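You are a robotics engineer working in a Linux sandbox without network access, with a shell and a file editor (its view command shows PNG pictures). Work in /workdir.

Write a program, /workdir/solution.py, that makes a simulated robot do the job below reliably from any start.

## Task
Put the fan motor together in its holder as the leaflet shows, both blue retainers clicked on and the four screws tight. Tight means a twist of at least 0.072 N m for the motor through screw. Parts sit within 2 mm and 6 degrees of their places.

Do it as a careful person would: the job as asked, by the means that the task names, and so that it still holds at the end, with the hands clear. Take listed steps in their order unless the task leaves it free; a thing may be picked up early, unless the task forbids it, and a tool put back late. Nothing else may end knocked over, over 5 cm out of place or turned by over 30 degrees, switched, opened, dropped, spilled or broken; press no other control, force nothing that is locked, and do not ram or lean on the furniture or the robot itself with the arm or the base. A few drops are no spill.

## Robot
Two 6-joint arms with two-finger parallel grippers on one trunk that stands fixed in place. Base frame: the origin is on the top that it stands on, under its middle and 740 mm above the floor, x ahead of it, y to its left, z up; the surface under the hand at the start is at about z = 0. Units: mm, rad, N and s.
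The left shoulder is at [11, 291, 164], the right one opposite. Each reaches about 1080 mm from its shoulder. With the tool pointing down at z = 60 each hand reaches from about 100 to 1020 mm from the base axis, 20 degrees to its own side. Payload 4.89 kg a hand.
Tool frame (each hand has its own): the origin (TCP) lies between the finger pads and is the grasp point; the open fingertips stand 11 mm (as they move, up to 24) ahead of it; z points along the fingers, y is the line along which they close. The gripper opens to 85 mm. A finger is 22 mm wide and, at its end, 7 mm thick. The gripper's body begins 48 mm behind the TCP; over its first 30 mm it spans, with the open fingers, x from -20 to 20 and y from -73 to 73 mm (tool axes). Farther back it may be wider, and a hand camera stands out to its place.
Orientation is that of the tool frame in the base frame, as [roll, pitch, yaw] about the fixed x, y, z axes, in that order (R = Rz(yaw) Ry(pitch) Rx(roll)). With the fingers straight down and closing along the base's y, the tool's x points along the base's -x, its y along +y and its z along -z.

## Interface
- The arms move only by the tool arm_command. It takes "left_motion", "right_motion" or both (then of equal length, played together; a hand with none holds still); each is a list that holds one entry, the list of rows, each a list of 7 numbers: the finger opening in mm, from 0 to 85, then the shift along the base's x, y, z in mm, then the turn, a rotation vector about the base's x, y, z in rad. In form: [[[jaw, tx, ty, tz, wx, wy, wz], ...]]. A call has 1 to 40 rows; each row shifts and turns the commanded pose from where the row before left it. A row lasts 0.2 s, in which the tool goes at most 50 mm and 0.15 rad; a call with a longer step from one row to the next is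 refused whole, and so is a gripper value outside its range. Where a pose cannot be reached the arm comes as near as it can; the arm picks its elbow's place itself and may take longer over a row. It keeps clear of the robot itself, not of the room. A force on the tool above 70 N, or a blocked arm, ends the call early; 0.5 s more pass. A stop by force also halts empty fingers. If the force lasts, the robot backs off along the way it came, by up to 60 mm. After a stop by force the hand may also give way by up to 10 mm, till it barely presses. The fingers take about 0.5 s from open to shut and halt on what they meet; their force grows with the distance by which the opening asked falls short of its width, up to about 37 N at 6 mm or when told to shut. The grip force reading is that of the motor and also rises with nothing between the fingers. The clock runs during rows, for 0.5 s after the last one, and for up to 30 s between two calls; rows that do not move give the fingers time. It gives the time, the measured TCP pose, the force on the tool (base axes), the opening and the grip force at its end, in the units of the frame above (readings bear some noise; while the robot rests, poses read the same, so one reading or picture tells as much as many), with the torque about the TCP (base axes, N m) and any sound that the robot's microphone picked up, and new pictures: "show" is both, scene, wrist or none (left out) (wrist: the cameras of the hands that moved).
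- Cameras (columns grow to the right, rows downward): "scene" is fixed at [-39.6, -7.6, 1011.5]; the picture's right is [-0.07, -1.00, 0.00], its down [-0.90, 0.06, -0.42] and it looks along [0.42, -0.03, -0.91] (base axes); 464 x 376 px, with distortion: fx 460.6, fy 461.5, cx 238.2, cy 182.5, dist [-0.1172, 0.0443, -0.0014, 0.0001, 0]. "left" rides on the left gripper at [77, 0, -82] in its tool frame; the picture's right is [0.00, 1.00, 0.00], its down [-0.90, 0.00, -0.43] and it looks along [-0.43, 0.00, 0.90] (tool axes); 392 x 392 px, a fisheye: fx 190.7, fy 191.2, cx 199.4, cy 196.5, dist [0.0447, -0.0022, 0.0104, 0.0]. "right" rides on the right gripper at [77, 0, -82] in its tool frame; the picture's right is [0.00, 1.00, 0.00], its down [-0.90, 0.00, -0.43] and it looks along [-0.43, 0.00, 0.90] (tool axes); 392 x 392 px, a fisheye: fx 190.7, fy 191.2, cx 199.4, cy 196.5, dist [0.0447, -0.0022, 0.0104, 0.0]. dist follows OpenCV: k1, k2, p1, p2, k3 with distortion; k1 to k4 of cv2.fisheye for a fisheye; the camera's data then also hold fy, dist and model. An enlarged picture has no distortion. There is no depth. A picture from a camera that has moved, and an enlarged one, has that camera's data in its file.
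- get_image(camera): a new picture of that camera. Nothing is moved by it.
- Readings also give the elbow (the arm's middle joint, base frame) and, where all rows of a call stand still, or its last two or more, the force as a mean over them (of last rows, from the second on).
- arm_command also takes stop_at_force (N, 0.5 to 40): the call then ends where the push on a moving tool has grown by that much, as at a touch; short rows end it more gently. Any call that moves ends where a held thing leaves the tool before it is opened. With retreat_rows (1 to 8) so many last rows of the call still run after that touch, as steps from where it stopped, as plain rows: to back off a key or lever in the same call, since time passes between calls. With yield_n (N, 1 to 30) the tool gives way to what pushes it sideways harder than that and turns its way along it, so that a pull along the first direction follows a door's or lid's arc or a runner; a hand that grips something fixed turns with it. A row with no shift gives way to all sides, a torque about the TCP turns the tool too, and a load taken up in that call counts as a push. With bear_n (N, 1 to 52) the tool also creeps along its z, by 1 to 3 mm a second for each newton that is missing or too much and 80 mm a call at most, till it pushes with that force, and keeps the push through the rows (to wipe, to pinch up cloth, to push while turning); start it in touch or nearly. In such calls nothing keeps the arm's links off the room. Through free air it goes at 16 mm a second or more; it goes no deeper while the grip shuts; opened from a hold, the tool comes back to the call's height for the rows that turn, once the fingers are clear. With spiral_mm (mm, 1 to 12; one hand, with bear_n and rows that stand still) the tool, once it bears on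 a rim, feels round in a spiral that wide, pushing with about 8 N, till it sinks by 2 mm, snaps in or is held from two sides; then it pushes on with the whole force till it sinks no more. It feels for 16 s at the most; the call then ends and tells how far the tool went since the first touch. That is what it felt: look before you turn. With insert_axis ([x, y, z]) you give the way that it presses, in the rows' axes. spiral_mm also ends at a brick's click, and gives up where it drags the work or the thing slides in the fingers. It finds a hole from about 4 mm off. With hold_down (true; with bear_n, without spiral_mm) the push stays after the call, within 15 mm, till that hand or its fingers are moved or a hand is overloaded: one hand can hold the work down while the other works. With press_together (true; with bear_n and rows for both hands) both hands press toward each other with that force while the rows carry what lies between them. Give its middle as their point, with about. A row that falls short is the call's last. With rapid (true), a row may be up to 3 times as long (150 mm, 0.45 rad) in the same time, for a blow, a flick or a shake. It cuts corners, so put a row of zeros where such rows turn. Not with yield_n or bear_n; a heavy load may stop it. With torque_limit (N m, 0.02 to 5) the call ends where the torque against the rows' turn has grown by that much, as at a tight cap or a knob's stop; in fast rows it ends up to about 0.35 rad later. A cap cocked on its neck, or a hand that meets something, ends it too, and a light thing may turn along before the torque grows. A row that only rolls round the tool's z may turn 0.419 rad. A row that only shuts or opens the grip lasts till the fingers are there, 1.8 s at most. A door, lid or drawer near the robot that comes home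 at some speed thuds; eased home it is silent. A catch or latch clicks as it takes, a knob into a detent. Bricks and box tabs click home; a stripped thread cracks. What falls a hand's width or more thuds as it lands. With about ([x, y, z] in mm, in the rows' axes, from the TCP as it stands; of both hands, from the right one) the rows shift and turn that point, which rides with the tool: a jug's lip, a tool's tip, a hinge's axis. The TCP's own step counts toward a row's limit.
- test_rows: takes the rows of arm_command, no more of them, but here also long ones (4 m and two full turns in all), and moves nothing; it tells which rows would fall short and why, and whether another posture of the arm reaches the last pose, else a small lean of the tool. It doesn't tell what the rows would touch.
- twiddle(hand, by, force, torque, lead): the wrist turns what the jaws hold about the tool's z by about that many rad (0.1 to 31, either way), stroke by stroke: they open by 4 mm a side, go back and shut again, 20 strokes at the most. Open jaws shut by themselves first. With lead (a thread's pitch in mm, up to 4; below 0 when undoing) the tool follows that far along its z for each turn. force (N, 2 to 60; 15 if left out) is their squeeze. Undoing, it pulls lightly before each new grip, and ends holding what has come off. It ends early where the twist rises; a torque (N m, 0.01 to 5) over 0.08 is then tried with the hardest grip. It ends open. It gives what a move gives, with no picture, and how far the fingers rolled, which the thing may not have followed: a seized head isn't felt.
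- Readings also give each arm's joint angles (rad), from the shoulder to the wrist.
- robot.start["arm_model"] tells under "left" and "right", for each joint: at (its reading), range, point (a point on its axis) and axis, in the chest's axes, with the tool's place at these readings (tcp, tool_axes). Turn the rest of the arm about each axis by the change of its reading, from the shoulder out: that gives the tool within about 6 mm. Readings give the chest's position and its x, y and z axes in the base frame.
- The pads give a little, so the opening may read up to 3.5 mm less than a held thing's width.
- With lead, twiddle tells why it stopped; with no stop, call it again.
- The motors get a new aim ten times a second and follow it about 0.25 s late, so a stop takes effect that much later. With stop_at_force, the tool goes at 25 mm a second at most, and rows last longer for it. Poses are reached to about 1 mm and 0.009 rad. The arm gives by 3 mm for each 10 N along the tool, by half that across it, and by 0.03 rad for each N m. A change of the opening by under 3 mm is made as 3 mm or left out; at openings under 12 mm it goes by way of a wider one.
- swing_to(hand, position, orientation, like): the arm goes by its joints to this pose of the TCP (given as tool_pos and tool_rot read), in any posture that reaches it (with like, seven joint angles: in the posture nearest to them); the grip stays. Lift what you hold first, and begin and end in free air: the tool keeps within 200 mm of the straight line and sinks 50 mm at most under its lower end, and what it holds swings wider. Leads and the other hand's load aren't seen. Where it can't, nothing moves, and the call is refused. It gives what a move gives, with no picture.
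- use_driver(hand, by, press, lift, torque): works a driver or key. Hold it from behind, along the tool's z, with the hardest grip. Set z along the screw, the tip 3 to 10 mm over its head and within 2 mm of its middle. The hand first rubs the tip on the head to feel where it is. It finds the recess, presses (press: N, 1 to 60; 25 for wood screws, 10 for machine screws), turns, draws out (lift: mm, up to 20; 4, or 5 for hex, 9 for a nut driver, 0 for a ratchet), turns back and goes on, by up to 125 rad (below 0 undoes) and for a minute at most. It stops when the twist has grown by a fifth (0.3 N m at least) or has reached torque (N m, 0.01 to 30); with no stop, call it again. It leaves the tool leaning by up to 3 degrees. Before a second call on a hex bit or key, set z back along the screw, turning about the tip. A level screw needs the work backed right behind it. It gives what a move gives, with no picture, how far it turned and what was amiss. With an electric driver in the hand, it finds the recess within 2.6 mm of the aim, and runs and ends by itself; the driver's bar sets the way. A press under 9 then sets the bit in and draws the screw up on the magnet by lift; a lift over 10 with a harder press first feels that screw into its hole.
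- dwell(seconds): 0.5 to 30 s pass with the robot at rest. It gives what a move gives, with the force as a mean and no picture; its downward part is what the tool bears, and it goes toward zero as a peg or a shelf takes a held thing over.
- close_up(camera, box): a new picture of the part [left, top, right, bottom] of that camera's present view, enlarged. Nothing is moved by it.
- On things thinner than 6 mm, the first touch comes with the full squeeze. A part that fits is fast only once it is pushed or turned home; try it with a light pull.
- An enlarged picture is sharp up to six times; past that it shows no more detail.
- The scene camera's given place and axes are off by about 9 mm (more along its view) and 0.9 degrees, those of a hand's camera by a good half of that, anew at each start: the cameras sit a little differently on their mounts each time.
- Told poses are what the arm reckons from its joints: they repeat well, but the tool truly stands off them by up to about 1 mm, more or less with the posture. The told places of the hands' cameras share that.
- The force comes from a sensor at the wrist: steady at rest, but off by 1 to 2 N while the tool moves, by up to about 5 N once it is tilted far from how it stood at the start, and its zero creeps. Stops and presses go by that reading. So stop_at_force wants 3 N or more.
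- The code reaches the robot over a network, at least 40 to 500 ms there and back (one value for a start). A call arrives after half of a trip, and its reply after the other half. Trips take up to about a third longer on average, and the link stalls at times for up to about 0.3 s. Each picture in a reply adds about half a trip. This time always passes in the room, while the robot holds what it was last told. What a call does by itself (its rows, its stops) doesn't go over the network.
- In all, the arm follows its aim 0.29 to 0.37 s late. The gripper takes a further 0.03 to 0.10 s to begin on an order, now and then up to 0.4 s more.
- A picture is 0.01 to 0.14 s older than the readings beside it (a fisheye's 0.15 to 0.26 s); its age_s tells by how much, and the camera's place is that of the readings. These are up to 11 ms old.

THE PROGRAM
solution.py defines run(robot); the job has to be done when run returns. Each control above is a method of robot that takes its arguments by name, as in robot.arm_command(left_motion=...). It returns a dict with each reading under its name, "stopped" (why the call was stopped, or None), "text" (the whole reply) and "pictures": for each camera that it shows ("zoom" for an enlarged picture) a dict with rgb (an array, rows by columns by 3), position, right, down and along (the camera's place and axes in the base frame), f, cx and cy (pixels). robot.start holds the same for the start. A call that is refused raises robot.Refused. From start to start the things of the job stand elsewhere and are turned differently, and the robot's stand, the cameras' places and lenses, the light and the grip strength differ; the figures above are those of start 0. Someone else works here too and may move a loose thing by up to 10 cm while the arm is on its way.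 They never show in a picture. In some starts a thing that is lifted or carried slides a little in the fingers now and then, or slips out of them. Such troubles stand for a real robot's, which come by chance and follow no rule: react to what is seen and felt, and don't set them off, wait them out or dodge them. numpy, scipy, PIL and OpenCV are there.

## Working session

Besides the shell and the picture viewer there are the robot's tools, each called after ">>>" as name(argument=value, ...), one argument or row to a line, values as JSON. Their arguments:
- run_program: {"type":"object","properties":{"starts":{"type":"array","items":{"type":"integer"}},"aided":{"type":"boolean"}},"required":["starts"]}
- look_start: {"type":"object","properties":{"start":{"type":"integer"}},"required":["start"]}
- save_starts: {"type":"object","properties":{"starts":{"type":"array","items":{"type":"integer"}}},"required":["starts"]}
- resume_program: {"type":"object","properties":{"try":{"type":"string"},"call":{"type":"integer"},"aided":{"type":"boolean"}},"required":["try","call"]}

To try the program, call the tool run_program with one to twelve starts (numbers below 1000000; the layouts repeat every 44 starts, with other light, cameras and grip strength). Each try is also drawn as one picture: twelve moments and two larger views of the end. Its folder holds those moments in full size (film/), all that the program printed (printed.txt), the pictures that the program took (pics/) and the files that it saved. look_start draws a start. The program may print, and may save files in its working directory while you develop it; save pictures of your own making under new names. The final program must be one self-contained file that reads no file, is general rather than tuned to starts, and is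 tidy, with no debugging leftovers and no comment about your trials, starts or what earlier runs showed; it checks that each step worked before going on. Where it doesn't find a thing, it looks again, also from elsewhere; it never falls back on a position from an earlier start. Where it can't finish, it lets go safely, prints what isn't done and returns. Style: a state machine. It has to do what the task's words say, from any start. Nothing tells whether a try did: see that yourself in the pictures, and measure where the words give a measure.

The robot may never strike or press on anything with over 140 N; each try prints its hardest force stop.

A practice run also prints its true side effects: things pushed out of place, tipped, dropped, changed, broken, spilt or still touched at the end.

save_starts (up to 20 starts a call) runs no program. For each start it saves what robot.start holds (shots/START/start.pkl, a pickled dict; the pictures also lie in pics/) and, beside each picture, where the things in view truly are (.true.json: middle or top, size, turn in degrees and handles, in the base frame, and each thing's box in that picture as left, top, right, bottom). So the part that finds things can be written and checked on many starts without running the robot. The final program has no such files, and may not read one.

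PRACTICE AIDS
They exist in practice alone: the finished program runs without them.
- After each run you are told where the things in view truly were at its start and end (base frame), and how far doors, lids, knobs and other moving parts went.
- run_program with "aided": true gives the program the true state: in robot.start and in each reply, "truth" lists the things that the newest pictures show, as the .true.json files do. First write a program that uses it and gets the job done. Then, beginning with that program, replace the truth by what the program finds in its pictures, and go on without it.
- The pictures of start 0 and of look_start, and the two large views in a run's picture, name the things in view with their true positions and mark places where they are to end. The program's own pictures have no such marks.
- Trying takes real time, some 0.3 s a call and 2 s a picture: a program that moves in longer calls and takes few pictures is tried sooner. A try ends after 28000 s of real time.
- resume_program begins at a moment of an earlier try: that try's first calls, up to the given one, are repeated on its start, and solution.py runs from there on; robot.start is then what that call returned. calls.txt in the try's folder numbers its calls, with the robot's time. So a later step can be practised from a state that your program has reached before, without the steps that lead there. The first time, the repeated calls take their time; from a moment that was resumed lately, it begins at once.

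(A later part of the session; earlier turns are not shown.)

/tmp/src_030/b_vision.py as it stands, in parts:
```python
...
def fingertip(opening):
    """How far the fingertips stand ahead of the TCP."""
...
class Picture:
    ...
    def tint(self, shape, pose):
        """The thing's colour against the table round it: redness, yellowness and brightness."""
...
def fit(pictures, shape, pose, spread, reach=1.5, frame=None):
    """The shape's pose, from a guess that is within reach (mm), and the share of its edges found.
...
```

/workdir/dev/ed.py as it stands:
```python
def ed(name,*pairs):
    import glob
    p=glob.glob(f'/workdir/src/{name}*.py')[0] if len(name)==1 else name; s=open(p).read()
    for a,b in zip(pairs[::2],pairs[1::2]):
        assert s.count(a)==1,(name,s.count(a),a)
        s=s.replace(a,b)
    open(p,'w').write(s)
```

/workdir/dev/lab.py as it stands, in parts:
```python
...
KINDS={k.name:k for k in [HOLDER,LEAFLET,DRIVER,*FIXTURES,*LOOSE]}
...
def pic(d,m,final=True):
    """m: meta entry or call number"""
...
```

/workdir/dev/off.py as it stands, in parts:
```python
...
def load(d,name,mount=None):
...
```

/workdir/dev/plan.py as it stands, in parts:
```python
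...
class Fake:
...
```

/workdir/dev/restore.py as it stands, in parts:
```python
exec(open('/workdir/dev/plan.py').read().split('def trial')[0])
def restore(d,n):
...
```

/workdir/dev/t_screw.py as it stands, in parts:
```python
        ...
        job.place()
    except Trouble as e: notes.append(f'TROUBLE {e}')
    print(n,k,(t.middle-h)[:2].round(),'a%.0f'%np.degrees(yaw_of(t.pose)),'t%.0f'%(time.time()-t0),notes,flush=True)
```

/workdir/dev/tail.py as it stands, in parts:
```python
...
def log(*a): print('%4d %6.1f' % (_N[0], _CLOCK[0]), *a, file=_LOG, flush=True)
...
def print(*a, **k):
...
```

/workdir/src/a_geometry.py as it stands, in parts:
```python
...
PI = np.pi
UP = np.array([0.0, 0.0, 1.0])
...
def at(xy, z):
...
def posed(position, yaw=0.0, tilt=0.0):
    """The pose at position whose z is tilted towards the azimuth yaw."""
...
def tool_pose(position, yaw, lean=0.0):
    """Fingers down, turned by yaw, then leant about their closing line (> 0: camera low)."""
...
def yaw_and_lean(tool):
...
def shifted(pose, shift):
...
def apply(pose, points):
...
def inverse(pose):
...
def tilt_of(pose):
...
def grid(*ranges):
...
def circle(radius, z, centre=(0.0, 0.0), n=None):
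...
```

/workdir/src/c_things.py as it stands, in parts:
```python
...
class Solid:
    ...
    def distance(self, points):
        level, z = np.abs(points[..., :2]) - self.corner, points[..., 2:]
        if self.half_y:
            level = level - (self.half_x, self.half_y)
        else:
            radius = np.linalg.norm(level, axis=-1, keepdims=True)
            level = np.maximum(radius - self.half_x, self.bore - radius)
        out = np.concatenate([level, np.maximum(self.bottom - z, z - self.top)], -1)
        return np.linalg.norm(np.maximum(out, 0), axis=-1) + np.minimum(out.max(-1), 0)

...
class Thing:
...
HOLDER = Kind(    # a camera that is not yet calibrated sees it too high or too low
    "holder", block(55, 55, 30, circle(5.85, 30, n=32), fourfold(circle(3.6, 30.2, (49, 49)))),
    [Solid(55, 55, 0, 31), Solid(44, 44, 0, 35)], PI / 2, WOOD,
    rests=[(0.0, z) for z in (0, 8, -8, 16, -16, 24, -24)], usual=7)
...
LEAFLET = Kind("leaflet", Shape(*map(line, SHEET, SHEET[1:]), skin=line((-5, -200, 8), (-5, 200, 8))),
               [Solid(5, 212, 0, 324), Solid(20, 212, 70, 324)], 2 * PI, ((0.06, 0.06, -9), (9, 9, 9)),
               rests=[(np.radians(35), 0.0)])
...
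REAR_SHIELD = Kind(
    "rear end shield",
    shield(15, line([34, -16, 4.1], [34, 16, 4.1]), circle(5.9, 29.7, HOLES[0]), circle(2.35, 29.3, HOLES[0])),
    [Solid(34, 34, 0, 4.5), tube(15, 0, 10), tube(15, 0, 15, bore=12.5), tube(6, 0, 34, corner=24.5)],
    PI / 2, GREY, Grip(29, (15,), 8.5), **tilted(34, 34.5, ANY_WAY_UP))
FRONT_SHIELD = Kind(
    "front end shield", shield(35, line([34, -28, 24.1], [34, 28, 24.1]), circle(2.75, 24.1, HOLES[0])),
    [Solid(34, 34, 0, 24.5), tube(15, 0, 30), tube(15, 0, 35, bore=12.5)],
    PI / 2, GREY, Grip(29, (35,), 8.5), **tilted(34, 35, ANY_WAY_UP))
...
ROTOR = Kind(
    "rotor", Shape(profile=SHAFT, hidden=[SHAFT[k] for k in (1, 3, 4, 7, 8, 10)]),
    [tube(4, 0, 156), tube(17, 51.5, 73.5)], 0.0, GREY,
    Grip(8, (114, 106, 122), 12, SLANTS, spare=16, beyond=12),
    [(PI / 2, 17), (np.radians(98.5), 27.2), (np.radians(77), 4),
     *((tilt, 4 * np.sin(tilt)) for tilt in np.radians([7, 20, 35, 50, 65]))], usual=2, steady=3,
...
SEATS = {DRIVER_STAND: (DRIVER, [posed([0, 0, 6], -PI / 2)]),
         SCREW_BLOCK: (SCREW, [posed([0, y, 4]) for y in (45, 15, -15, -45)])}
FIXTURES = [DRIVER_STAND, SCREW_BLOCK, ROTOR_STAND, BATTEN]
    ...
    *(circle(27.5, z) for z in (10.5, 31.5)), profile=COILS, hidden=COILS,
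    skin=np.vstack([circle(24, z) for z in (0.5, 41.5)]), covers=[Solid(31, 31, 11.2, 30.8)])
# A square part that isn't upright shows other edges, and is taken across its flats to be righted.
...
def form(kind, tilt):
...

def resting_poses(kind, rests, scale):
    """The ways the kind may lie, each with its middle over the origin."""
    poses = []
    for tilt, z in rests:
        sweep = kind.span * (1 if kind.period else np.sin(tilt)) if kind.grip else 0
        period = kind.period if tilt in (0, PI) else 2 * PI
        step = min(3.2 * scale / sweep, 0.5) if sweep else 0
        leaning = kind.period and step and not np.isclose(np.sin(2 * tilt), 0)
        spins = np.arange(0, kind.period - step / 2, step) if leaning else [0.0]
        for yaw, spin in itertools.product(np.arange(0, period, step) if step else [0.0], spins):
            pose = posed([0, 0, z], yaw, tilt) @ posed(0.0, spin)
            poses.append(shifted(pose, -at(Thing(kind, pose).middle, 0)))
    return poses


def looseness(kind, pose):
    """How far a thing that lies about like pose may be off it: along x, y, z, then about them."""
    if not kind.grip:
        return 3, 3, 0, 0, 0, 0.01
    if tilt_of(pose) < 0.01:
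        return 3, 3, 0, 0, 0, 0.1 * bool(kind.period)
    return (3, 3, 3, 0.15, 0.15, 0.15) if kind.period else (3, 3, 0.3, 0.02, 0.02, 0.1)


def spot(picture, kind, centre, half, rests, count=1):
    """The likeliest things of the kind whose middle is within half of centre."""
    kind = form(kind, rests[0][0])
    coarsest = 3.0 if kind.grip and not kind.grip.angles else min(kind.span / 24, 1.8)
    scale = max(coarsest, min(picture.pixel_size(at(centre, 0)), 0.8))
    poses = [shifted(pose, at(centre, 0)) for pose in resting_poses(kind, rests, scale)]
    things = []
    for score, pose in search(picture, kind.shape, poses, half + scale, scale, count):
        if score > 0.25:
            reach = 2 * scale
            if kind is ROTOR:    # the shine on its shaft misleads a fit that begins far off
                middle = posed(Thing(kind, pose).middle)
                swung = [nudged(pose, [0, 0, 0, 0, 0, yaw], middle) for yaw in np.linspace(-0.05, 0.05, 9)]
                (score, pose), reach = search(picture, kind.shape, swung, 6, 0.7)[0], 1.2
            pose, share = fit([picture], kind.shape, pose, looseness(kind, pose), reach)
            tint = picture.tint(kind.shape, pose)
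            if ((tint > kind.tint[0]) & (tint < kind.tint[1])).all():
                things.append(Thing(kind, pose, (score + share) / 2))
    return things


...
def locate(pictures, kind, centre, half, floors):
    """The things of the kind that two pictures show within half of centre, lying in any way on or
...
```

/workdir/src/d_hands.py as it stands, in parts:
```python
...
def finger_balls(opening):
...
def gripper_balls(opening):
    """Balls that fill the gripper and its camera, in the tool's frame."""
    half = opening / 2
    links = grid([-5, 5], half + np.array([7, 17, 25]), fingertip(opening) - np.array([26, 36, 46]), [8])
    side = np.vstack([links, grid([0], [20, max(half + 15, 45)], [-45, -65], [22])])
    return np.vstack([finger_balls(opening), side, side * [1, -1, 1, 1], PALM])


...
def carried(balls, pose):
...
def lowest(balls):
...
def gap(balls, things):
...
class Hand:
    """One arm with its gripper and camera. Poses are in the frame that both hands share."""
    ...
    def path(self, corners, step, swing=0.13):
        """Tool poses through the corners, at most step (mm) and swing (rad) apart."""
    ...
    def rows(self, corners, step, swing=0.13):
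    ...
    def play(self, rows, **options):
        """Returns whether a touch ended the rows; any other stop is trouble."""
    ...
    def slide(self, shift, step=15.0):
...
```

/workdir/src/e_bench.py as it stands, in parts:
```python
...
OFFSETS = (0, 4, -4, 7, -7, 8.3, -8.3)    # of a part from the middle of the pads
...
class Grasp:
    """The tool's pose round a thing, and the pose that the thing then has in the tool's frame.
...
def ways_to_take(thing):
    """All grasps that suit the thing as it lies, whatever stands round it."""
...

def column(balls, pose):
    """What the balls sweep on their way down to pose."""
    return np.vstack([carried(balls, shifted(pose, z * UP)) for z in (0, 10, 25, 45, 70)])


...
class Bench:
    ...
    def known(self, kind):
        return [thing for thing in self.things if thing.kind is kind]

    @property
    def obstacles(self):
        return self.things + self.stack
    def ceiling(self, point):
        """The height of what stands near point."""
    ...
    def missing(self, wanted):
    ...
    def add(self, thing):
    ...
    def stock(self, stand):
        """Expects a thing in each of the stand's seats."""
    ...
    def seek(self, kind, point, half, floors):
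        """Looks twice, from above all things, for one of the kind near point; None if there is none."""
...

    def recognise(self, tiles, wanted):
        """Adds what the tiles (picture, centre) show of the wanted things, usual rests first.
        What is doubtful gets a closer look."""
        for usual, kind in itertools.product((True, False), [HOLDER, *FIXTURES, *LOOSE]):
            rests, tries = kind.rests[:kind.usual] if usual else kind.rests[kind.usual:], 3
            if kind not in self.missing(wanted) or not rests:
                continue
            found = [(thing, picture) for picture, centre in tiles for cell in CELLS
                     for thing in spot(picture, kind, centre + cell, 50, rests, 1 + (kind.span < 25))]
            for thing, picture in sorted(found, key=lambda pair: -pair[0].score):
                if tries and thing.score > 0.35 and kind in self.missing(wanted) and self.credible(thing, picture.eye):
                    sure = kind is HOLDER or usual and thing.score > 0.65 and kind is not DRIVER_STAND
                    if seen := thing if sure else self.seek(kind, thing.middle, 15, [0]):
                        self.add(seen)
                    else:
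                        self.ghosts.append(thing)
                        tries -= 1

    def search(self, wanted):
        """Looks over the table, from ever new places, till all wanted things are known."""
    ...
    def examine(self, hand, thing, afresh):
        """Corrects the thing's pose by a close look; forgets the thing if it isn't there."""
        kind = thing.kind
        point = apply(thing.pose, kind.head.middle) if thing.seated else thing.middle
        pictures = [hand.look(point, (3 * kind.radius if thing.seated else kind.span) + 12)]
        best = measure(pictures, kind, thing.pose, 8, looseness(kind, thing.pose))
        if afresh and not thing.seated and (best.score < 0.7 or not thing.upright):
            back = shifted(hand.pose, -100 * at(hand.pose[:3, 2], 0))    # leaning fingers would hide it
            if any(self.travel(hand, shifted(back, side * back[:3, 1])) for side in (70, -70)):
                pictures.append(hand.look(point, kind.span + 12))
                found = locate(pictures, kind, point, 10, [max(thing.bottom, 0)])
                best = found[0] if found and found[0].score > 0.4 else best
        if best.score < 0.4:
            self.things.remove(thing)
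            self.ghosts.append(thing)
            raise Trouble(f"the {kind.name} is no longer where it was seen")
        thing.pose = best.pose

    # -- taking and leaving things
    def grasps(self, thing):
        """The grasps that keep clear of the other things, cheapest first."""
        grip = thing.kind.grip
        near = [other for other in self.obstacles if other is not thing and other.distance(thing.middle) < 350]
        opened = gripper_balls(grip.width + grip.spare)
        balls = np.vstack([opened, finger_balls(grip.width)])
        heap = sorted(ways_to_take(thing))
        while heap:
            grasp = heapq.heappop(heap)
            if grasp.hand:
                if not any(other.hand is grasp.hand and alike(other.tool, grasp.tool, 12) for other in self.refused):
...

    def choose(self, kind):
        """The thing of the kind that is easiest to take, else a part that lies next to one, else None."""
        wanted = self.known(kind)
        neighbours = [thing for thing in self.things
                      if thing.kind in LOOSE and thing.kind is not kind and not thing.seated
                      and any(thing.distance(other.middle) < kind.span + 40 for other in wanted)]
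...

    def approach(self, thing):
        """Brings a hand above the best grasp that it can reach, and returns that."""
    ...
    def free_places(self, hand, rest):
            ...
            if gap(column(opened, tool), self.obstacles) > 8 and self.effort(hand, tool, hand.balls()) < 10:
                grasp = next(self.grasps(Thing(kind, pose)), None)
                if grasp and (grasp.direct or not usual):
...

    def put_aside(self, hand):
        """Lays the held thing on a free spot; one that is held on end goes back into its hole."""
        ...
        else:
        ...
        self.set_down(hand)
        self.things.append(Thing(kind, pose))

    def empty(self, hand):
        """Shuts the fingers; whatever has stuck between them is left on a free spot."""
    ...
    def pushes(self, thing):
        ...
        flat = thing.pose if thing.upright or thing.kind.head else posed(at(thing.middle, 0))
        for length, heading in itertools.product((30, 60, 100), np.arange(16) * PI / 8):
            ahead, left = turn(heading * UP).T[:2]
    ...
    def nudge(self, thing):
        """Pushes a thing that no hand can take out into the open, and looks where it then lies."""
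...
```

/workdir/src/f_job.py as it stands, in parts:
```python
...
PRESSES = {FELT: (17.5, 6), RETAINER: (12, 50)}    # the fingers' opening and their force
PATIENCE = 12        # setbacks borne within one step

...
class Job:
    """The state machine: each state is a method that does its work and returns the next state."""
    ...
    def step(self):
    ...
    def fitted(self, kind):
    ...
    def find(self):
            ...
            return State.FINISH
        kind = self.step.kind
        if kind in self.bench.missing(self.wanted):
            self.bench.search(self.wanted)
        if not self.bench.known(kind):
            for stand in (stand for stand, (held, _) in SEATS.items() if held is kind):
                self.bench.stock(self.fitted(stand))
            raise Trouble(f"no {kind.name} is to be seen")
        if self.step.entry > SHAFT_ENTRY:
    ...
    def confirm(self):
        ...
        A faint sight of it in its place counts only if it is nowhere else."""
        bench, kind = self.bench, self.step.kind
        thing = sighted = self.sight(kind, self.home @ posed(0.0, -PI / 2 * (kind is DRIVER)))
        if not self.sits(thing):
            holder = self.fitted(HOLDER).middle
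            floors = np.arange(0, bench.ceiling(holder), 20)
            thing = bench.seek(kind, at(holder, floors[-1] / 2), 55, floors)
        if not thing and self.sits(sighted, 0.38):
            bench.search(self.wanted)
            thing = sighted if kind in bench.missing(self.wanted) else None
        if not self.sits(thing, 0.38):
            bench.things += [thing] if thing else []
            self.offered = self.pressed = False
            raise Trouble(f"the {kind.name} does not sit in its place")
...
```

```bash
cd /workdir && export OMP_NUM_THREADS=1 && cat > /tmp/v.py <<'EOF'
exec(open('/workdir/dev/lab.py').read())
cases=pickle.load(open('/workdir/dev/topple_cases.pkl','rb'))
for k,tl in ((4,135),(29,180),(25,180),(20,20),(3,40),(1,180),(6,90)):
    d,name,t,wide,close=cases[k];kind=form(KINDS[name],1);c=np.array(t[0])
    rest=[r for r in kind.rests if abs(np.degrees(r[0])-tl)<1]
    for n in close[:2]:
        p=pic(d,n);out=[]
        for scale in (3,2.4,1.8):
            poses=[shifted(q,at(c,0)) for q in resting_poses(kind,rest,scale)]
            s,pose=search(p,kind.shape,poses,15,scale)[0]
            pose,sh=fit([p],kind.shape,pose,looseness(kind,pose),2*scale)
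            out.append('%.2f/%.2f t%.0f'%(s,sh,np.degrees(tilt_of(pose))))
        print(k,n,out,p.tint(kind.shape,pose))
EOF
python /tmp/v.py
```

```text
4 122 ['0.24/0.38 t136', '0.32/0.55 t140', '0.42/0.52 t139'] [ 0.1   0.08 -4.59]
4 125 ['0.27/0.13 t132', '0.32/0.44 t140', '0.33/0.41 t138'] [ 0.09  0.08 -4.61]
29 140 ['0.25/0.22 t176', '0.50/0.55 t179', '0.56/0.54 t179'] [ 0.06 -0.07 -4.47]
29 143 ['0.25/0.19 t177', '0.33/0.62 t180', '0.45/0.62 t180'] [ 0.05 -0.07 -4.46]
25 150 ['0.37/0.55 t179', '0.46/0.56 t179', '0.55/0.56 t179'] [ 0.11  0.07 -4.68]
25 153 ['0.35/0.58 t180', '0.48/0.59 t180', '0.50/0.58 t180'] [ 0.11  0.07 -4.81]
20 244 ['0.37/0.79 t20', '0.34/0.80 t20', '0.56/0.78 t20'] [ 0.15  0.13 -4.74]
20 247 ['0.28/0.21 t21', '0.30/0.12 t20', '0.30/0.38 t18'] [ 0.15  0.13 -4.54]
3 398 ['0.43/0.66 t33', '0.46/0.66 t33', '0.49/0.67 t33'] [ 0.14  0.15 -0.04]
3 401 ['0.38/0.33 t39', '0.39/0.37 t37', '0.43/0.34 t39'] [ 0.14  0.15 -0.18]
1 337 ['0.74/0.67 t172', '0.75/0.66 t172', '0.78/0.76 t178'] [0.14 0.15 0.52]
1 340 ['0.73/0.72 t172', '0.69/0.73 t172', '0.73/0.78 t177'] [0.15 0.16 0.06]
6 187 ['0.61/0.37 t94', '0.61/0.38 t87', '0.61/0.66 t87'] [ 0.56  0.43 -0.57]
6 190 ['0.44/0.49 t89', '0.52/0.50 t89', '0.49/0.31 t91'] [ 0.26  0.16 -0.21]
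```

```bash
cd /workdir && export OMP_NUM_THREADS=1 && python - <<'EOF'
exec(open('/workdir/dev/ed.py').read())
ed('c','level = level - (self.half_x, self.half_y)','level = np.abs(level) - (self.half_x, self.half_y)')
EOF
python /tmp/v.py
```

```text
4 122 ['0.30/0.69 t142', '0.38/0.63 t142', '0.52/0.68 t142'] [0.12 0.12 0.46]
4 125 ['0.31/0.70 t142', '0.40/0.70 t142', '0.45/0.67 t142'] [0.11 0.12 0.51]
29 140 ['0.33/0.71 t180', '0.58/0.71 t180', '0.63/0.72 t180'] [0.13 0.15 0.47]
29 143 ['0.28/0.72 t180', '0.46/0.72 t180', '0.55/0.73 t180'] [0.14 0.16 0.26]
25 150 ['0.46/0.71 t180', '0.52/0.71 t180', '0.63/0.71 t180'] [0.12 0.13 0.71]
25 153 ['0.46/0.73 t180', '0.55/0.74 t180', '0.59/0.73 t180'] [0.12 0.11 0.77]
20 244 ['0.45/0.78 t20', '0.44/0.78 t20', '0.50/0.79 t20'] [0.13 0.14 0.22]
20 247 ['0.35/0.75 t20', '0.31/0.74 t20', '0.41/0.73 t20'] [0.15 0.15 0.13]
3 398 ['0.42/0.66 t33', '0.45/0.65 t33', '0.48/0.66 t33'] [ 0.14  0.15 -0.04]
3 401 ['0.37/0.37 t37', '0.38/0.20 t43', '0.43/0.34 t38'] [ 0.15  0.15 -0.19]
1 337 ['0.73/0.66 t172', '0.74/0.65 t172', '0.77/0.76 t178'] [0.14 0.15 0.52]
1 340 ['0.71/0.71 t172', '0.68/0.71 t172', '0.72/0.77 t177'] [0.15 0.16 0.06]
6 187 ['0.61/0.37 t94', '0.61/0.38 t87', '0.61/0.66 t87'] [ 0.56  0.43 -0.57]
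6 190 ['0.44/0.49 t89', '0.52/0.50 t89', '0.49/0.31 t91'] [ 0.26  0.16 -0.21]
```

```bash
cd /workdir && export OMP_NUM_THREADS=1 && sed -i 's/coarsest = 3.0 if/coarsest = 2.4 if/' src/c_things.py && cat dev/t_locate.py; (timeout 560 python dev/t_topple.py c 1 2 3 4 6 9 12 14 20 21 23 24 25 28 29 > /tmp/c.txt &  timeout 560 python dev/t_topple.py w 1 4 20 29 6 25 > /tmp/w.txt; wait); cat /tmp/c.txt; echo; cat /tmp/w.txt
```

```text
# t_locate.py KIND RUNPREFIX...   re-runs locate on logged pairs
exec(open('/workdir/dev/lab.py').read())
import re
def cases(kindname, prefixes):
    for pre in prefixes:
        for d in sorted(glob.glob(f'/workdir/runs/{pre}_start*')):
            d=os.path.basename(d)
            try: M=meta(d)
            except Exception: continue
            for l in open(f'/workdir/runs/{d}/log.txt'):
                m=re.match(r'\s*(\d+)\s+\S+\s+locate (.*?) \[(.*)',l)
                if m and m[2]==kindname:
                    ms=[q for q in M if q['n']<=int(m[1])][-2:]
                    if ms[0]['who']==ms[1]['who']: yield d,ms,m[3][:40]
if __name__=='__main__':
    kind=KINDS[sys.argv[1]]
    for d,ms,old in cases(sys.argv[1],sys.argv[2:]):
        P=[pic(d,m) for m in ms]
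        half=10 if ms[0]['who']=='examine' else ms[0]['radius']-kind.span-5
        floors=[0] if half<50 else np.arange(0,120,20)
        r=locate(P,kind,ms[0]['point'],half,floors)
        tr=[t for t in ms[1]['truth'] if NAME.get(t['name']) is kind]
        tr=min(tr,key=lambda t:norm(np.subtract(t['centre'],ms[0]['point']))) if tr else None
        print(d,ms[1]['n'],ms[0]['who'][:2],old,'=>',['%.2f t%.1f a%.0f %s'%(t.score,np.degrees(tilt_of(t.pose)),np.degrees(np.arctan2(t.pose[1,2],t.pose[0,2])),t.middle.round(1)) for t in r[:2]],tr and (tr['centre'],tr.get('tilt')),flush=True)
1 rear  ([290.0, -205.0, 17.0], 180.0, 180) | ['0.33 t135 d31', '0.30 t20 d23', '0.29 t20 d23', '0.26 t41 d22'] 14s
2 stato ([351.0, 65.0, 28.0], 125.0, 20) | ['0.82 t20 d1', '0.40 t14 d10', '0.34 t0 d8', '0.32 t0 d3'] 2s
3 front ([283.0, -81.0, 33.0], -175.0, 33) | ['0.52 t33 d1', '0.49 t33 d1', '0.46 t33 d1', '0.46 t33 d1'] 13s
4 front ([364.0, -109.0, 26.0], 2.0, 142) | ['0.62 t143 d1', '0.62 t143 d1', '0.61 t143 d1', '0.34 t158 d4'] 13s
6 stato ([437.0, -22.0, 31.0], 116.0, 90) | ['0.58 t90 d1', '0.22 t0 d8'] 2s
9 front ([283.0, 23.0, 35.0], 149.0, 25) | ['0.72 t24 d0', '0.71 t24 d0', '0.70 t24 d0', '0.45 t0 d5'] 13s
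12 front ([300.0, 91.0, 40.0], 41.0, 16) | ['0.63 t16 d1', '0.60 t12 d7', '0.42 t0 d11', '0.40 t0 d12'] 13s
14 front ([383.0, 79.0, 33.0], 115.0, 33) | ['0.55 t33 d1', '0.42 t35 d1', '0.33 t28 d1', '0.24 t0 d8'] 12s
20 rear  ([282.0, -174.0, 32.0], -153.0, 20) | ['0.61 t20 d1', '0.60 t20 d1', '0.31 t0 d4', '0.28 t0 d5'] 13s
21 front ([283.0, -122.0, 23.0], 179.0, 9) | ['0.59 t0 d1', '0.58 t0 d1', '0.39 t172 d2', '0.37 t172 d5'] 13s
23 rear  ([261.0, 163.0, 17.0], 10.0, 180) | ['0.79 t180 d1', '0.74 t179 d1', '0.64 t180 d1', '0.29 t15 d24'] 14s
24 stato ([321.0, -56.0, 55.0], 159.0, 11) | ['0.70 t11 d1', '0.61 t11 d1', '0.52 t0 d2', '0.51 t0 d7'] 5s
25 front ([171.0, 58.0, 18.0], 35.0, 180) | ['0.68 t179 d1', '0.67 t179 d1', '0.57 t179 d1', '0.34 t0 d1'] 14s
28 rear  ([453.0, -95.0, 17.0], -116.0, 180) | ['0.72 t177 d2', '0.71 t177 d2', '0.66 t177 d2', '0.26 t21 d22'] 13s
29 front ([484.0, -169.0, 18.0], 27.0, 180) | ['0.66 t180 d1', '0.63 t180 d1', '0.54 t180 d1', '0.51 t180 d1'] 13s

1 rear  ([290.0, -205.0, 17.0], 180.0, 180) | ['0.32 t163 d95', '0.27 t91 d130', '0.26 t134 d77', '0.22 t163 d137'] 42s
4 front ([364.0, -109.0, 26.0], 2.0, 142) | ['0.65 t143 d2', '0.62 t143 d1', '0.61 t143 d1', '0.42 t152 d6'] 41s
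6 stato ([437.0, -22.0, 31.0], 116.0, 90) | [] 8s
20 rear  ([282.0, -174.0, 32.0], -153.0, 20) | ['0.61 t20 d1', '0.59 t20 d1', '0.56 t20 d1', '0.49 t20 d1'] 42s
25 front ([171.0, 58.0, 18.0], 35.0, 180) | ['0.21 t20 d183', '0.19 t61 d154', '0.19 t92 d180', '0.19 t91 d178'] 39s
29 front ([484.0, -169.0, 18.0], 27.0, 180) | ['0.56 t180 d1', '0.55 t180 d1', '0.29 t0 d1', '0.23 t0 d20'] 40s
```

```bash
cd /workdir && export OMP_NUM_THREADS=1 && cat > /tmp/e4.py <<'EOF'
exec(open('/workdir/dev/ed.py').read())
ed('c','''    return (3, 3, 3, 0.15, 0.15, 0.15) if kind.period else (3, 3, 0.3, 0.02, 0.02, 0.1)
''','''    return (3, 3, 3, 0.15, 0.15, 0.15) if askew(kind, tilt_of(pose)) else (3, 3, 0.3, 0.02, 0.02, 0.1)
''',
'''def resting_poses(kind, rests, scale):''','''def askew(kind, tilt):
    """Whether it is a square part that lies on none of its faces."""
    return kind.grip and kind.period and abs(np.sin(2 * tilt)) > 0.1


def resting_poses(kind, rests, scale):''',
'''        leaning = kind.period and step and not np.isclose(np.sin(2 * tilt), 0)
        spins = np.arange(0, kind.period - step / 2, step) if leaning else [0.0]
''','''        spins = np.arange(0, kind.period - step / 2, step) if askew(kind, tilt) else [0.0]
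''',
'''skin=np.vstack([circle(24, z) for z in (0.5, 41.5)])''','''skin=np.vstack([circle(26, z) for z in (1.5, 40.5)] + [circle(28, z) for z in (6, 36)])''')
ed('e','''def column(balls, pose):''','''def ways_to_right(thing):
    """All grasps across the flats of a toppled part from which it can be set down upright or,
    if it is overturned, on its side."""
    grip = thing.kind.grip
    middle, tip, closed = grip.heights[0] * UP, fingertip(grip.width), finger_balls(grip.width)
    rest = PI / 2 if tilt_of(thing.pose) > 1.8 else 0.0
    for spin, lean, offset, depth in itertools.product(
            np.arange(4) * PI / 2, np.radians(range(-60, 46, 15)), OFFSETS, (grip.depth, 12, 7)):
        pose = thing.pose @ posed(0.0, spin)
        tool = tool_pose(apply(pose, middle), yaw_and_lean(pose)[0], lean) @ posed([offset, 0, depth - tip])
        held = inverse(tool) @ pose
        x, _, z = apply(held, middle + np.outer([0.5, -0.5], [0, grip.width, 0])).T
        inside = np.minimum(11 - np.abs(x), tip - z).min()    # how far both flats are within the pads
        last = posed(0.0, 0, rest) @ inverse(held)
        last_lean = abs(yaw_and_lean(last)[1])
        if abs(pose[2, 1]) < 0.45 and inside > 2 and last_lean < 0.85 and lowest(carried(closed, tool)) > 0.7:
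            drop = 0 if rest else max(-lowest(carried(closed, last)), 0)
            yield Grasp(45 - 2 * inside + 10 * (abs(lean) + last_lean) + drop, tool, held, False)


def column(balls, pose):''',
'''        heap = sorted(ways_to_take(thing))''','''        heap = sorted(ways_to_take(thing) if grip.angles else ways_to_right(thing))''',
'''        return [thing for thing in self.things if thing.kind is kind]

    @property
    def obstacles''','''        return [thing for thing in self.things if thing.kind.name == kind.name]

    @property
    def obstacles''',
'''        thing.pose = best.pose
''','''        thing.kind, thing.pose = best.kind, best.pose
''',
'''                grasp = next(self.grasps(Thing(kind, pose)), None)''','''                grasp = next(self.grasps(Thing(form(kind, tilt_of(pose)), pose)), None)''',
'''        self.things.append(Thing(kind, pose))

    def empty''','''        self.things.append(Thing(form(kind, tilt_of(pose)), pose))

    def empty''',
'''itertools.product((30, 60, 100), np''','''itertools.product((30, 60, 100, 140), np''')
EOF
python /tmp/e4.py; (timeout 560 python dev/t_topple.py c 1 6 23 25 28 > /tmp/c.txt &  timeout 560 python dev/t_topple.py w 6 2 24 > /tmp/w.txt; wait); cat /tmp/c.txt; echo; cat /tmp/w.txt; python - <<'EOF'
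exec(open('/workdir/dev/lab.py').read())
cases=pickle.load(open('/workdir/dev/topple_cases.pkl','rb'))
d,name,t,wide,close=cases[6];print(pic(d,wide[0]).m['point'],t)
EOF
cat dev/plan.py
```

```text
1 rear  ([290.0, -205.0, 17.0], 180.0, 180) | ['0.74 t180 d1', '0.74 t180 d1', '0.33 t135 d31', '0.30 t20 d23'] 13s
6 stato ([437.0, -22.0, 31.0], 116.0, 90) | ['0.61 t90 d0', '0.60 t90 d0', '0.22 t0 d8'] 2s
23 rear  ([261.0, 163.0, 17.0], 10.0, 180) | ['0.78 t180 d1', '0.78 t180 d1', '0.64 t180 d1', '0.29 t15 d24'] 14s
25 front ([171.0, 58.0, 18.0], 35.0, 180) | ['0.67 t180 d1', '0.67 t180 d1', '0.57 t180 d1', '0.34 t0 d1'] 13s
28 rear  ([453.0, -95.0, 17.0], -116.0, 180) | ['0.73 t180 d1', '0.72 t180 d1', '0.68 t180 d1', '0.26 t21 d22'] 13s

2 stato ([351.0, 65.0, 28.0], 125.0, 20) | ['0.81 t20 d1', '0.40 t0 d5', '0.36 t0 d6', '0.34 t0 d7'] 7s
6 stato ([437.0, -22.0, 31.0], 116.0, 90) | [] 7s
24 stato ([321.0, -56.0, 55.0], 159.0, 11) | ['0.74 t11 d2', '0.55 t0 d2', '0.55 t0 d2', '0.54 t0 d3'] 8s
[320.95  -3.32  30.  ] ([437.0, -22.0, 31.0], 116.0, 90)
exec(open('/workdir/dev/lab.py').read())
import copy
T=pickle.load(open('/workdir/dev/truth20.pkl','rb'))
class Fake:
    class Refused(Exception): pass
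    def __init__(s,n):
        s.start=pickle.load(open(f'/workdir/shots/{n}/start.pkl','rb')); s.r={k:v for k,v in s.start.items() if k!='pictures'}; s.r['stopped']=None; s.n=0; s.rows=0; s.hold={}
    def test_rows(s,**k): return {'text':'ok'}
    def arm_command(s,left_motion=None,right_motion=None,**k):
        side='left' if left_motion else 'right'; r=s.r=dict(s.r); s.n+=1
        p=np.array(r[side+'_tool_pos'],float);R=Rotation.from_euler('xyz',r[side+'_tool_rot'])
        for row in (left_motion or right_motion)[0]:
            p=p+row[1:4];R=Rotation.from_rotvec(row[4:])*R; s.rows+=1
        r[side+'_tool_pos']=p;r[side+'_tool_rot']=R.as_euler('xyz');r[side+'_gripper_width']=max(row[0],s.hold.get(side,0));r[side+'_grip_force']=20
        return r
def true_thing(t):
    k=NAME[t['name']];tilt=np.radians(t['tilt']);yaw=np.radians(t['yaw'])
    if t['tilt']<3: return Thing(k,posed(at(t['centre'],max(t['centre'][2]-k.height/2,0) if t['centre'][2]-k.height/2>2 else 0),yaw))
    p=posed([0,0,0],yaw-PI/2 if k is ROTOR else -PI/2,tilt);return Thing(k,shifted(p,np.array(t['centre'])-Thing(k,p).middle))
def setup(n,shift=(0,0)):
    f=Fake(n);job=Job(f);b=job.bench
    sc=[true_thing(t) for t in T[n] if t['name'] in NAME and NAME[t['name']] is not SCREW]
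    screws=[t['centre'] for t in T[n] if NAME.get(t['name']) is SCREW]
    h=np.array([screws[0][0]-90,min((-75,-25,25,75),key=lambda y:sum(min(abs(c[1]-(y-210+o)) for o in (45,15,-15,-45)) for c in screws))])+shift
    for t in sc: t.pose=shifted(t.pose,at(shift,0))
    b.add(Thing(HOLDER,posed(at(h,0))))
    for k,o in ((SCREW_BLOCK,(90,-210)),(DRIVER_STAND,(100,-360)),(ROTOR_STAND,(85,245)),(BATTEN,(-15,-285))): b.add(Thing(k,posed(at(h+o,0))))
    b.things+=sc
    b.things.append(Thing(LEAFLET,posed(at(h+(219,0),0),0,np.radians(35))))
    return f,job,b

def trial(n,shift=(0,0)):
    f,job,b=setup(n,np.array(shift));notes=[];t0=time.time()
    h=b.known(HOLDER)[0]
    if any(shift) and any(gap(balls_at(t.middle[None],0),b.room)<t.kind.radius for t in b.things if t.kind.grip): return None
    def check(hand): pass
    Hand.check_load=check
    try:
        for side,x,y,yaw in sum(ROUNDS,[]):
            b.hands[side].jaw=0.
            if not b.travel(b.hands[side],tool_pose([x,y,350],yaw)): notes.append(f'post{side,x,y}')
        for t in b.things:
            if t.kind.grip and t.kind not in (DRIVER,SCREW):
                x,y=np.clip(t.middle[:2],(280,-330),(450,330));hand=b.hands[1 if y>0 else -1]
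                if sum(b.travel(hand,tool_pose([x+q,y+s,275],0)) for s in (-50,50) for q in (0,90))<2: notes.append(f'seek{x,y}')
        for job.done,step in enumerate(STEPS):
            for k in range(3):
                if not b.known(step.kind): notes.append('absent '+step.kind.name);break
                thing=b.choose(step.kind)
                if not thing:
                    thing=b.known(step.kind)[-1]; h0={s:q.pose for s,q in b.hands.items()}
                    b.seek=lambda kind,p,*a: (notes.append(f'NUDGE {kind.name} {thing.middle.round()} to {p.round()}'),Thing(kind,posed(at(p,0))))[1]
                    b.nudge(thing);continue
                g=b.approach(thing);hand=g.hand;hover=hand.pose[2,3];b.refused=[]
                hand.slide(g.tool[:3,3]-hand.pose[:3,3]);f.hold[hand.side]=thing.kind.grip.width;hand.grip(thing.kind.grip.squeeze)
                hand.load=Thing(thing.kind,g.held);b.things.remove(thing);hand.slide((hover-hand.pose[2,3])*UP)
                off=(inverse(g.tool)@thing.pose)[:3,3]-g.held[:3,3]
                if not g.direct or abs(g.held[0,3])>5 and step.kind is not ROTOR or norm(off)>1.5: notes.append('%s%s x%.0f l%.0f %s%s'%('' if g.direct else 'IND ',thing.kind.name,apply(g.held,thing.kind.grip.heights[0]*UP)[0],np.degrees(yaw_and_lean(g.tool)[1]),hand.side[0],thing.middle[:2].round()))
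                if g.direct and thing.kind is step.kind: break
                b.put_aside(hand);f.hold={}
            if not hand.load: b.stack.append(Thing(step.kind,job.home));continue
            if step.kind is DRIVER:
                for sc in [t for t in b.stack if t.kind is SCREW]:
                    b.bring(hand,[posed(apply(sc.pose,[0,0,52]),hand.coordinates(hand.pose)[3])],b.ceiling(sc.middle)+15)
            job.hand=hand;job.shaft_top=job.home[:3,3]
            b.lower=lambda hand,e,home: hand.slide(home-hand.foot)
            job.place();f.hold={};hand.grip(hand.jaw)
            home=job.home
            class P: pass
            hand.look=lambda *a: None
            b.view(hand,Thing(step.kind,home),max(b.ceiling(home[:3,3]),Thing(step.kind,home).top)+45)
            b.stack.append(Thing(step.kind,home))
        for hand in b.hands.values():
            if not b.park(hand): notes.append('nopark')
    except Trouble as e: notes.append(f'TROUBLE {job.done} {e} at {thing.middle.round()}')
    return f'{n} {shift} h={h.middle[:2]} t={time.time()-t0:.0f} rows={f.rows} {notes}'
if __name__=='__main__':
    for a in sys.argv[1:]:
        v=[int(x) for x in a.split(',')]
        r=trial(v[0],tuple(v[1:]) or (0,0))
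        if r: print(r,flush=True)
```

```bash
cd /workdir && export OMP_NUM_THREADS=1 && cat > /tmp/e5.py <<'EOF'
exec(open('/workdir/dev/ed.py').read())
ed('e','''        """The thing of the kind that is easiest to take, else a part that lies next to one, else None."""
        wanted = self.known(kind)
''','''        """The thing of the kind that is easiest to take, else a part that lies next to one, else None.
        One that has fallen on the work comes first."""
        wanted = [thing for thing in self.known(kind) if thing.bottom > 25] or self.known(kind)
''',
'''    def recognise(self, tiles, wanted):''','''    def seek_on(self, fixture, kind):
        """Looks for one of the kind on or against the fixture."""
        floors = np.arange(0, self.ceiling(fixture.middle) + 10, 20)
        return self.seek(kind, at(fixture.middle, floors[-1] / 2), 55, floors)

    def recognise(self, tiles, wanted):''')
ed('f','''        kind = self.step.kind
        if kind in self.bench.missing(self.wanted):
            self.bench.search(self.wanted)
        if not self.bench.known(kind):
            for stand in (stand for stand, (held, _) in SEATS.items() if held is kind):
                self.bench.stock(self.fitted(stand))
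''','''        bench, kind = self.bench, self.step.kind
        if kind in bench.missing(self.wanted):
            bench.search(self.wanted)
        for fixture in [thing for thing in bench.things if thing.kind in (HOLDER, *FIXTURES)]:
            if kind in bench.missing(self.wanted) and (thing := bench.seek_on(fixture, kind)):
                bench.add(thing)
        if not bench.known(kind):
            for stand in (stand for stand, (held, _) in SEATS.items() if held is kind):
                bench.stock(self.fitted(stand))
''',
'''            holder = self.fitted(HOLDER).middle
            floors = np.arange(0, bench.ceiling(holder), 20)
            thing = bench.seek(kind, at(holder, floors[-1] / 2), 55, floors)
''','''            thing = bench.seek_on(self.fitted(HOLDER), kind)
''',
'''            bench.things += [thing] if thing else []
''','''            bench.things += [thing] if thing and thing.score > 0.52 else []
''',
'PATIENCE = 12 ','PATIENCE = 16 ')
EOF
python /tmp/e5.py; cat > dev/t_flip.py <<'EOF'
exec(open('/workdir/dev/plan.py').read().split('def trial')[0])
cases=pickle.load(open('/workdir/dev/topple_cases.pkl','rb'))
F='/workdir/dev/topple_poses.pkl'
if not os.path.exists(F):
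    R={}
    for k,(d,name,t,wide,close) in enumerate(cases):
        if t and len(close)>1 and t[2]:
            c=np.array(t[0]);R[k]=locate([pic(d,n) for n in close[:2]],KINDS[name],c,6,[0] if c[2]<45 else [20])[0].pose
    pickle.dump(R,open(F,'wb'))
R=pickle.load(open(F,'rb'))
Hand.check_load=lambda h:None
for k,pose in R.items():
    if sys.argv[1:] and str(k) not in sys.argv[1:]: continue
    d,name,t,wide,close=cases[k];kind=KINDS[name];t0=time.time()
    f=Fake(0);job=Job(f);b=job.bench
    for l in open(f'/workdir/runs/{d}/log.txt'):
        import re
        m=re.search(r' found (.*) foot \[(.*?)\] mid .* yaw (\S+) tilt (\S+)',l)
        if m and not (KINDS[m[1]].grip and KINDS[m[1]].period) and KINDS[m[1]] is not ROTOR: b.add(Thing(KINDS[m[1]],posed(np.array(m[2].split(),float),np.radians(float(m[3])),np.radians(float(m[4])))))
    b.things.append(Thing(LEAFLET,posed(at(b.known(HOLDER)[0].middle+(219,0,0),0),0,np.radians(35))))
    for h in b.hands.values(): h.play(h.rows([h.park],28))
    b.things.append(Thing(form(kind,tilt_of(pose)),pose));notes=[]
    try:
        for _ in range(4):
            thing=b.choose(kind)
            if not thing:
                thing=b.known(kind)[-1]
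                b.seek=lambda kind,p,*a: (notes.append(f'NUDGE to {p.round()}'),Thing(form(kind,0),posed(at(p,0))))[1]
                b.nudge(thing);continue
            g=b.approach(thing);hand=g.hand;hover=hand.pose[2,3];b.refused=[]
            if g.direct and thing.kind is kind: notes.append('OK');break
            hand.slide(g.tool[:3,3]-hand.pose[:3,3]);f.hold[hand.side]=thing.kind.grip.width;hand.grip(0)
            hand.load=Thing(thing.kind,g.held);b.things.remove(thing);hand.slide((hover-hand.pose[2,3])*UP)
            held=g.held;b.put_aside(hand);f.hold={};hand.grip(hand.jaw)
            notes.append('%s t%.0f c%.0f lean %.0f->%.0f in %s to %s'%(thing.kind.name[:5],np.degrees(tilt_of(thing.pose)),g.cost,np.degrees(yaw_and_lean(g.tool)[1]),np.degrees(yaw_and_lean(hand.pose)[1]),apply(held,thing.kind.grip.heights[0]*UP).round(),b.things[-1].middle.round()))
    except Trouble as e: notes.append(f'TROUBLE {e}')
    print(k,t[0],'%.0fs'%(time.time()-t0),notes,flush=True)
EOF
timeout 570 python dev/t_flip.py
```

```text
1 [290.0, -205.0, 17.0] 3s ["TROUBLE the rear end shield can't be brought to its place"]
2 [351.0, 65.0, 28.0] 2s ['stato t20 c44 lean 0->-18 in [-4.  0.  6.] to [420. 100.  21.]', 'OK']
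3 [283.0, -81.0, 33.0] 7s ['front t33 c55 lean -15->18 in [4. 0. 9.] to [180.  20.  18.]', 'OK']
4 [364.0, -109.0, 26.0] 2s ['NUDGE to [396. -95.  27.]', 'OK']
6 [437.0, -22.0, 31.0] 2s ['stato t90 c44 lean -60->30 in [-0.  0.  6.] to [380. 100.  21.]', 'OK']
8 [506.0, 327.0, 21.0] 0s ['OK']
9 [283.0, 23.0, 35.0] 5s ['front t24 c34 lean 0->-24 in [ 0. -0.  4.] to [280. 120.  18.]', 'OK']
12 [300.0, 91.0, 40.0] 6s ['front t16 c44 lean 15->-1 in [-4. -0.  9.] to [300. 160.  18.]', 'OK']
13 [481.0, 147.0, 21.0] 0s ['OK']
14 [383.0, 79.0, 33.0] 6s ['front t33 c41 lean 0->33 in [ 4. -0.  9.] to [440. 180.  18.]', 'OK']
18 [405.0, -191.0, 21.0] 0s ['OK']
20 [282.0, -174.0, 32.0] 27s ['retai t0 c6 lean 0->0 in [ 0.  0. 17.] to [ 400. -160.    6.]', 'TROUBLE neither hand can get at the rear end shield']
21 [283.0, -122.0, 23.0] 1s ['OK']
23 [261.0, 163.0, 17.0] 5s ["TROUBLE the rear end shield can't be brought to its place"]
24 [321.0, -56.0, 55.0] 2s ['stato t11 c30 lean 0->10 in [0. 0. 6.] to [180. -40.  21.]', 'OK']
25 [171.0, 58.0, 18.0] 1s ['NUDGE to [204.  58.  18.]', 'OK']
28 [453.0, -95.0, 17.0] 2s ["TROUBLE the rear end shield can't be brought to its place"]
29 [484.0, -169.0, 18.0] 7s ['TROUBLE neither hand can get at the front end shield']
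```

```bash
cd /workdir && export OMP_NUM_THREADS=1 && cat > /tmp/v.py <<'EOF'
exec(open('/workdir/dev/lab.py').read())
for kind in (FRONT_SHIELD,REAR_SHIELD):
  k=form(kind,1)
  for tilt,z in k.rests[1:3]:
    t=Thing(k,posed([300,0,z],0,tilt));print(kind.name,np.degrees(tilt))
    opened=gripper_balls(k.grip.width+k.grip.spare);seen=set()
    for g in sorted(ways_to_right(t)):
        key=(round(np.degrees(yaw_and_lean(g.tool)[1])),*apply(g.held,k.grip.heights[0]*UP).round().tolist())
        if key in seen: continue
        seen.add(key);sw=column(opened,g.tool)
        if len(seen)<9 or gap(sw,[t])>.5 and len(seen)<30: print('  ',key,'c%.0f'%g.cost,'gap %.1f'%gap(sw,[t]),'low %.1f'%lowest(sw))
EOF
python /tmp/v.py
```

```text
front end shield 90.0
   (-45, 0.0, 0.0, -2.0) c39 gap 6.1 low 17.4
   (-45, 0.0, 0.0, 4.0) c39 gap 8.0 low 21.6
   (-60, 0.0, 0.0, 4.0) c39 gap 8.0 low 21.3
   (45, -0.0, 0.0, -2.0) c39 gap 6.1 low 8.4
   (45, 0.0, -0.0, 4.0) c39 gap 8.0 low 12.6
   (-60, -0.0, 0.0, -2.0) c39 gap 6.8 low 18.3
   (-45, 4.0, 0.0, 4.0) c47 gap 8.0 low 18.8
   (-45, 4.0, 0.0, 9.0) c47 gap 8.0 low 22.3
   (45, -4.0, -0.0, 9.0) c47 gap 8.0 low 13.3
   (-60, -4.0, 0.0, 4.0) c47 gap 8.0 low 24.8
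   (-60, 4.0, 0.0, -2.0) c47 gap 7.4 low 14.8
   (45, 4.0, 0.0, 4.0) c47 gap 7.8 low 15.4
   (-45, -4.0, 0.0, 4.0) c47 gap 7.8 low 24.5
   (-45, -4.0, 0.0, 9.0) c47 gap 8.0 low 28.0
   (-60, 4.0, 0.0, 4.0) c47 gap 8.0 low 17.8
   (45, -4.0, 0.0, -2.0) c47 gap 6.3 low 5.5
   (45, -4.0, 0.0, 4.0) c47 gap 8.0 low 9.8
   (-45, 0.0, 0.0, 9.0) c47 gap 8.0 low 25.2
   (-45, 4.0, 0.0, -2.0) c47 gap 6.3 low 14.6
   (45, -0.0, 0.0, 9.0) c47 gap 8.0 low 16.2
   (-60, 0.0, 0.0, 9.0) c47 gap 8.0 low 23.8
   (-60, -4.0, 0.0, 9.0) c47 gap 8.0 low 27.3
   (-60, 4.0, 0.0, 9.0) c47 gap 8.0 low 20.3
   (45, 4.0, -0.0, 9.0) c47 gap 8.0 low 19.0
   (-60, -4.0, 0.0, -2.0) c47 gap 6.6 low 21.8
   (-45, -4.0, 0.0, -2.0) c47 gap 3.6 low 20.2
   (45, 4.0, 0.0, -2.0) c47 gap 3.6 low 11.2
   (45, -7.0, -0.0, 9.0) c53 gap 8.0 low 11.2
   (-45, -7.0, 0.0, 9.0) c53 gap 8.0 low 30.1
front end shield 180.0
   (-60, -4.0, 0.0, 9.0) c47 gap -8.1 low 6.0
   (-45, -4.0, -0.0, 9.0) c47 gap -3.0 low 6.7
   (-60, -4.0, 0.0, 4.0) c47 gap -13.1 low 3.5
   (-45, -7.0, 0.0, 9.0) c53 gap -0.9 low 8.8
   (-60, -7.0, 0.0, 9.0) c53 gap -7.5 low 8.6
   (-45, -7.0, 0.0, 4.0) c53 gap -4.5 low 5.3
   (-60, -7.0, 0.0, 4.0) c53 gap -12.1 low 6.1
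   (-45, -8.0, 0.0, 4.0) c55 gap -3.5 low 6.2
rear end shield 90.0
   (-60, -0.0, 0.0, 4.0) c52 gap -11.0 low 21.3
   (-45, 0.0, 0.0, 4.0) c52 gap -15.8 low 21.6
   (45, 0.0, 0.0, 4.0) c52 gap -15.8 low 12.6
   (-60, 4.0, 0.0, 9.0) c54 gap -4.6 low 20.3
   (-45, 4.0, 0.0, 9.0) c54 gap -10.7 low 22.3
   (45, -4.0, 0.0, 9.0) c54 gap -10.7 low 13.3
   (-60, 0.0, 0.0, 9.0) c56 gap -6.6 low 23.8
   (45, -0.0, 0.0, -2.0) c56 gap -20.4 low 8.4
rear end shield 180.0
   (-60, -0.0, 0.0, -2.0) c39 gap -2.3 low 16.5
   (-60, -0.0, 0.0, 4.0) c39 gap 2.0 low 19.5
   (-45, -0.0, 0.0, -2.0) c39 gap 6.4 low 15.6
   (-45, -0.0, 0.0, 4.0) c39 gap 8.0 low 19.8
   (-60, 4.0, 0.0, -2.0) c47 gap -5.1 low 13.0
   (-60, -0.0, 0.0, 9.0) c47 gap 6.1 low 22.0
   (-45, -4.0, 0.0, 4.0) c47 gap 8.0 low 22.7
   (-60, -4.0, 0.0, -2.0) c47 gap 0.9 low 20.0
   (-45, 0.0, 0.0, 9.0) c47 gap 8.0 low 23.4
   (-45, 4.0, 0.0, 9.0) c47 gap 8.0 low 20.5
   (-45, -4.0, 0.0, -2.0) c47 gap 8.0 low 18.4
   (-45, 4.0, 0.0, -2.0) c47 gap 3.5 low 12.8
   (-45, 4.0, 0.0, 4.0) c47 gap 7.7 low 17.0
   (-60, 4.0, 0.0, 9.0) c47 gap 4.2 low 18.5
   (-60, -4.0, -0.0, 9.0) c47 gap 8.0 low 25.5
   (-45, -4.0, -0.0, 9.0) c47 gap 8.0 low 26.2
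   (-60, -4.0, 0.0, 4.0) c47 gap 4.7 low 23.0
   (-45, -7.0, 0.0, 9.0) c53 gap 8.0 low 28.3
   (-45, 7.0, 0.0, -2.0) c53 gap 1.5 low 10.6
   (-45, 7.0, 0.0, 9.0) c53 gap 8.0 low 18.4
   (-60, -7.0, 0.0, -2.0) c53 gap 3.4 low 22.6
   (-45, -7.0, 0.0, -2.0) c53 gap 8.0 low 20.5
   (-45, -7.0, 0.0, 4.0) c53 gap 8.0 low 24.8
   (-60, 7.0, 0.0, 9.0) c53 gap 3.1 low 15.9
   (-45, 7.0, 0.0, 4.0) c53 gap 6.3 low 14.9
   (-60, -7.0, -0.0, 9.0) c53 gap 8.0 low 28.1
```

```bash
cd /workdir && export OMP_NUM_THREADS=1 && python - <<'EOF'
exec(open('/workdir/dev/ed.py').read())
ed('d','''    side = np.vstack([links, grid([0], [20, max(half + 15, 45)], [-45, -65], [22])])
''','''    knuckles = grid([0], np.maximum(half + 15, [20, 45]), [-45, -65], [22])
    side = np.vstack([links, knuckles, [0, 20, -68, 22]])
''')
EOF
timeout 570 python dev/t_flip.py 1 4 20 23 25 28 29 3
```

```text
1 [290.0, -205.0, 17.0] 14s ['rear  t180 c41 lean -45->45 in [-0. -0.  4.] to [ 280. -160.   34.]', 'rear  t90 c56 lean -45->45 in [0. 0. 4.] to [160. 100.  17.]', 'OK']
3 [283.0, -81.0, 33.0] 7s ['front t33 c55 lean -15->18 in [4. 0. 9.] to [180.  20.  18.]', 'OK']
4 [364.0, -109.0, 26.0] 13s ['front t143 c44 lean -15->38 in [ 4. -0.  9.] to [400.  80.  34.]', 'front t90 c44 lean -45->45 in [ 0.  0. -2.] to [240. 160.  18.]', 'OK']
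20 [282.0, -174.0, 32.0] 6s ['rear  t20 c78 lean -30->-13 in [-4. -0.  4.] to [260.  80.  17.]', 'OK']
23 [261.0, 163.0, 17.0] 7s ['rear  t180 c40 lean -45->45 in [ 0. -0.  4.] to [280. 180.  34.]', 'rear  t90 c53 lean -60->30 in [-0. -0.  4.] to [280. 180.  17.]', 'OK']
25 [171.0, 58.0, 18.0] 14s ['front t180 c49 lean -45->45 in [-4. -0.  9.] to [200. 100.  34.]', 'front t90 c48 lean -45->45 in [ 0.  0. -2.] to [220. 100.  18.]', 'OK']
28 [453.0, -95.0, 17.0] 10s ['rear  t180 c42 lean -45->45 in [ 0. -0.  4.] to [ 160. -120.   34.]', 'rear  t90 c58 lean -45->45 in [ 0. -0.  4.] to [ 160. -100.   17.]', 'OK']
29 [484.0, -169.0, 18.0] 8s ['TROUBLE neither hand can get at the front end shield']
```

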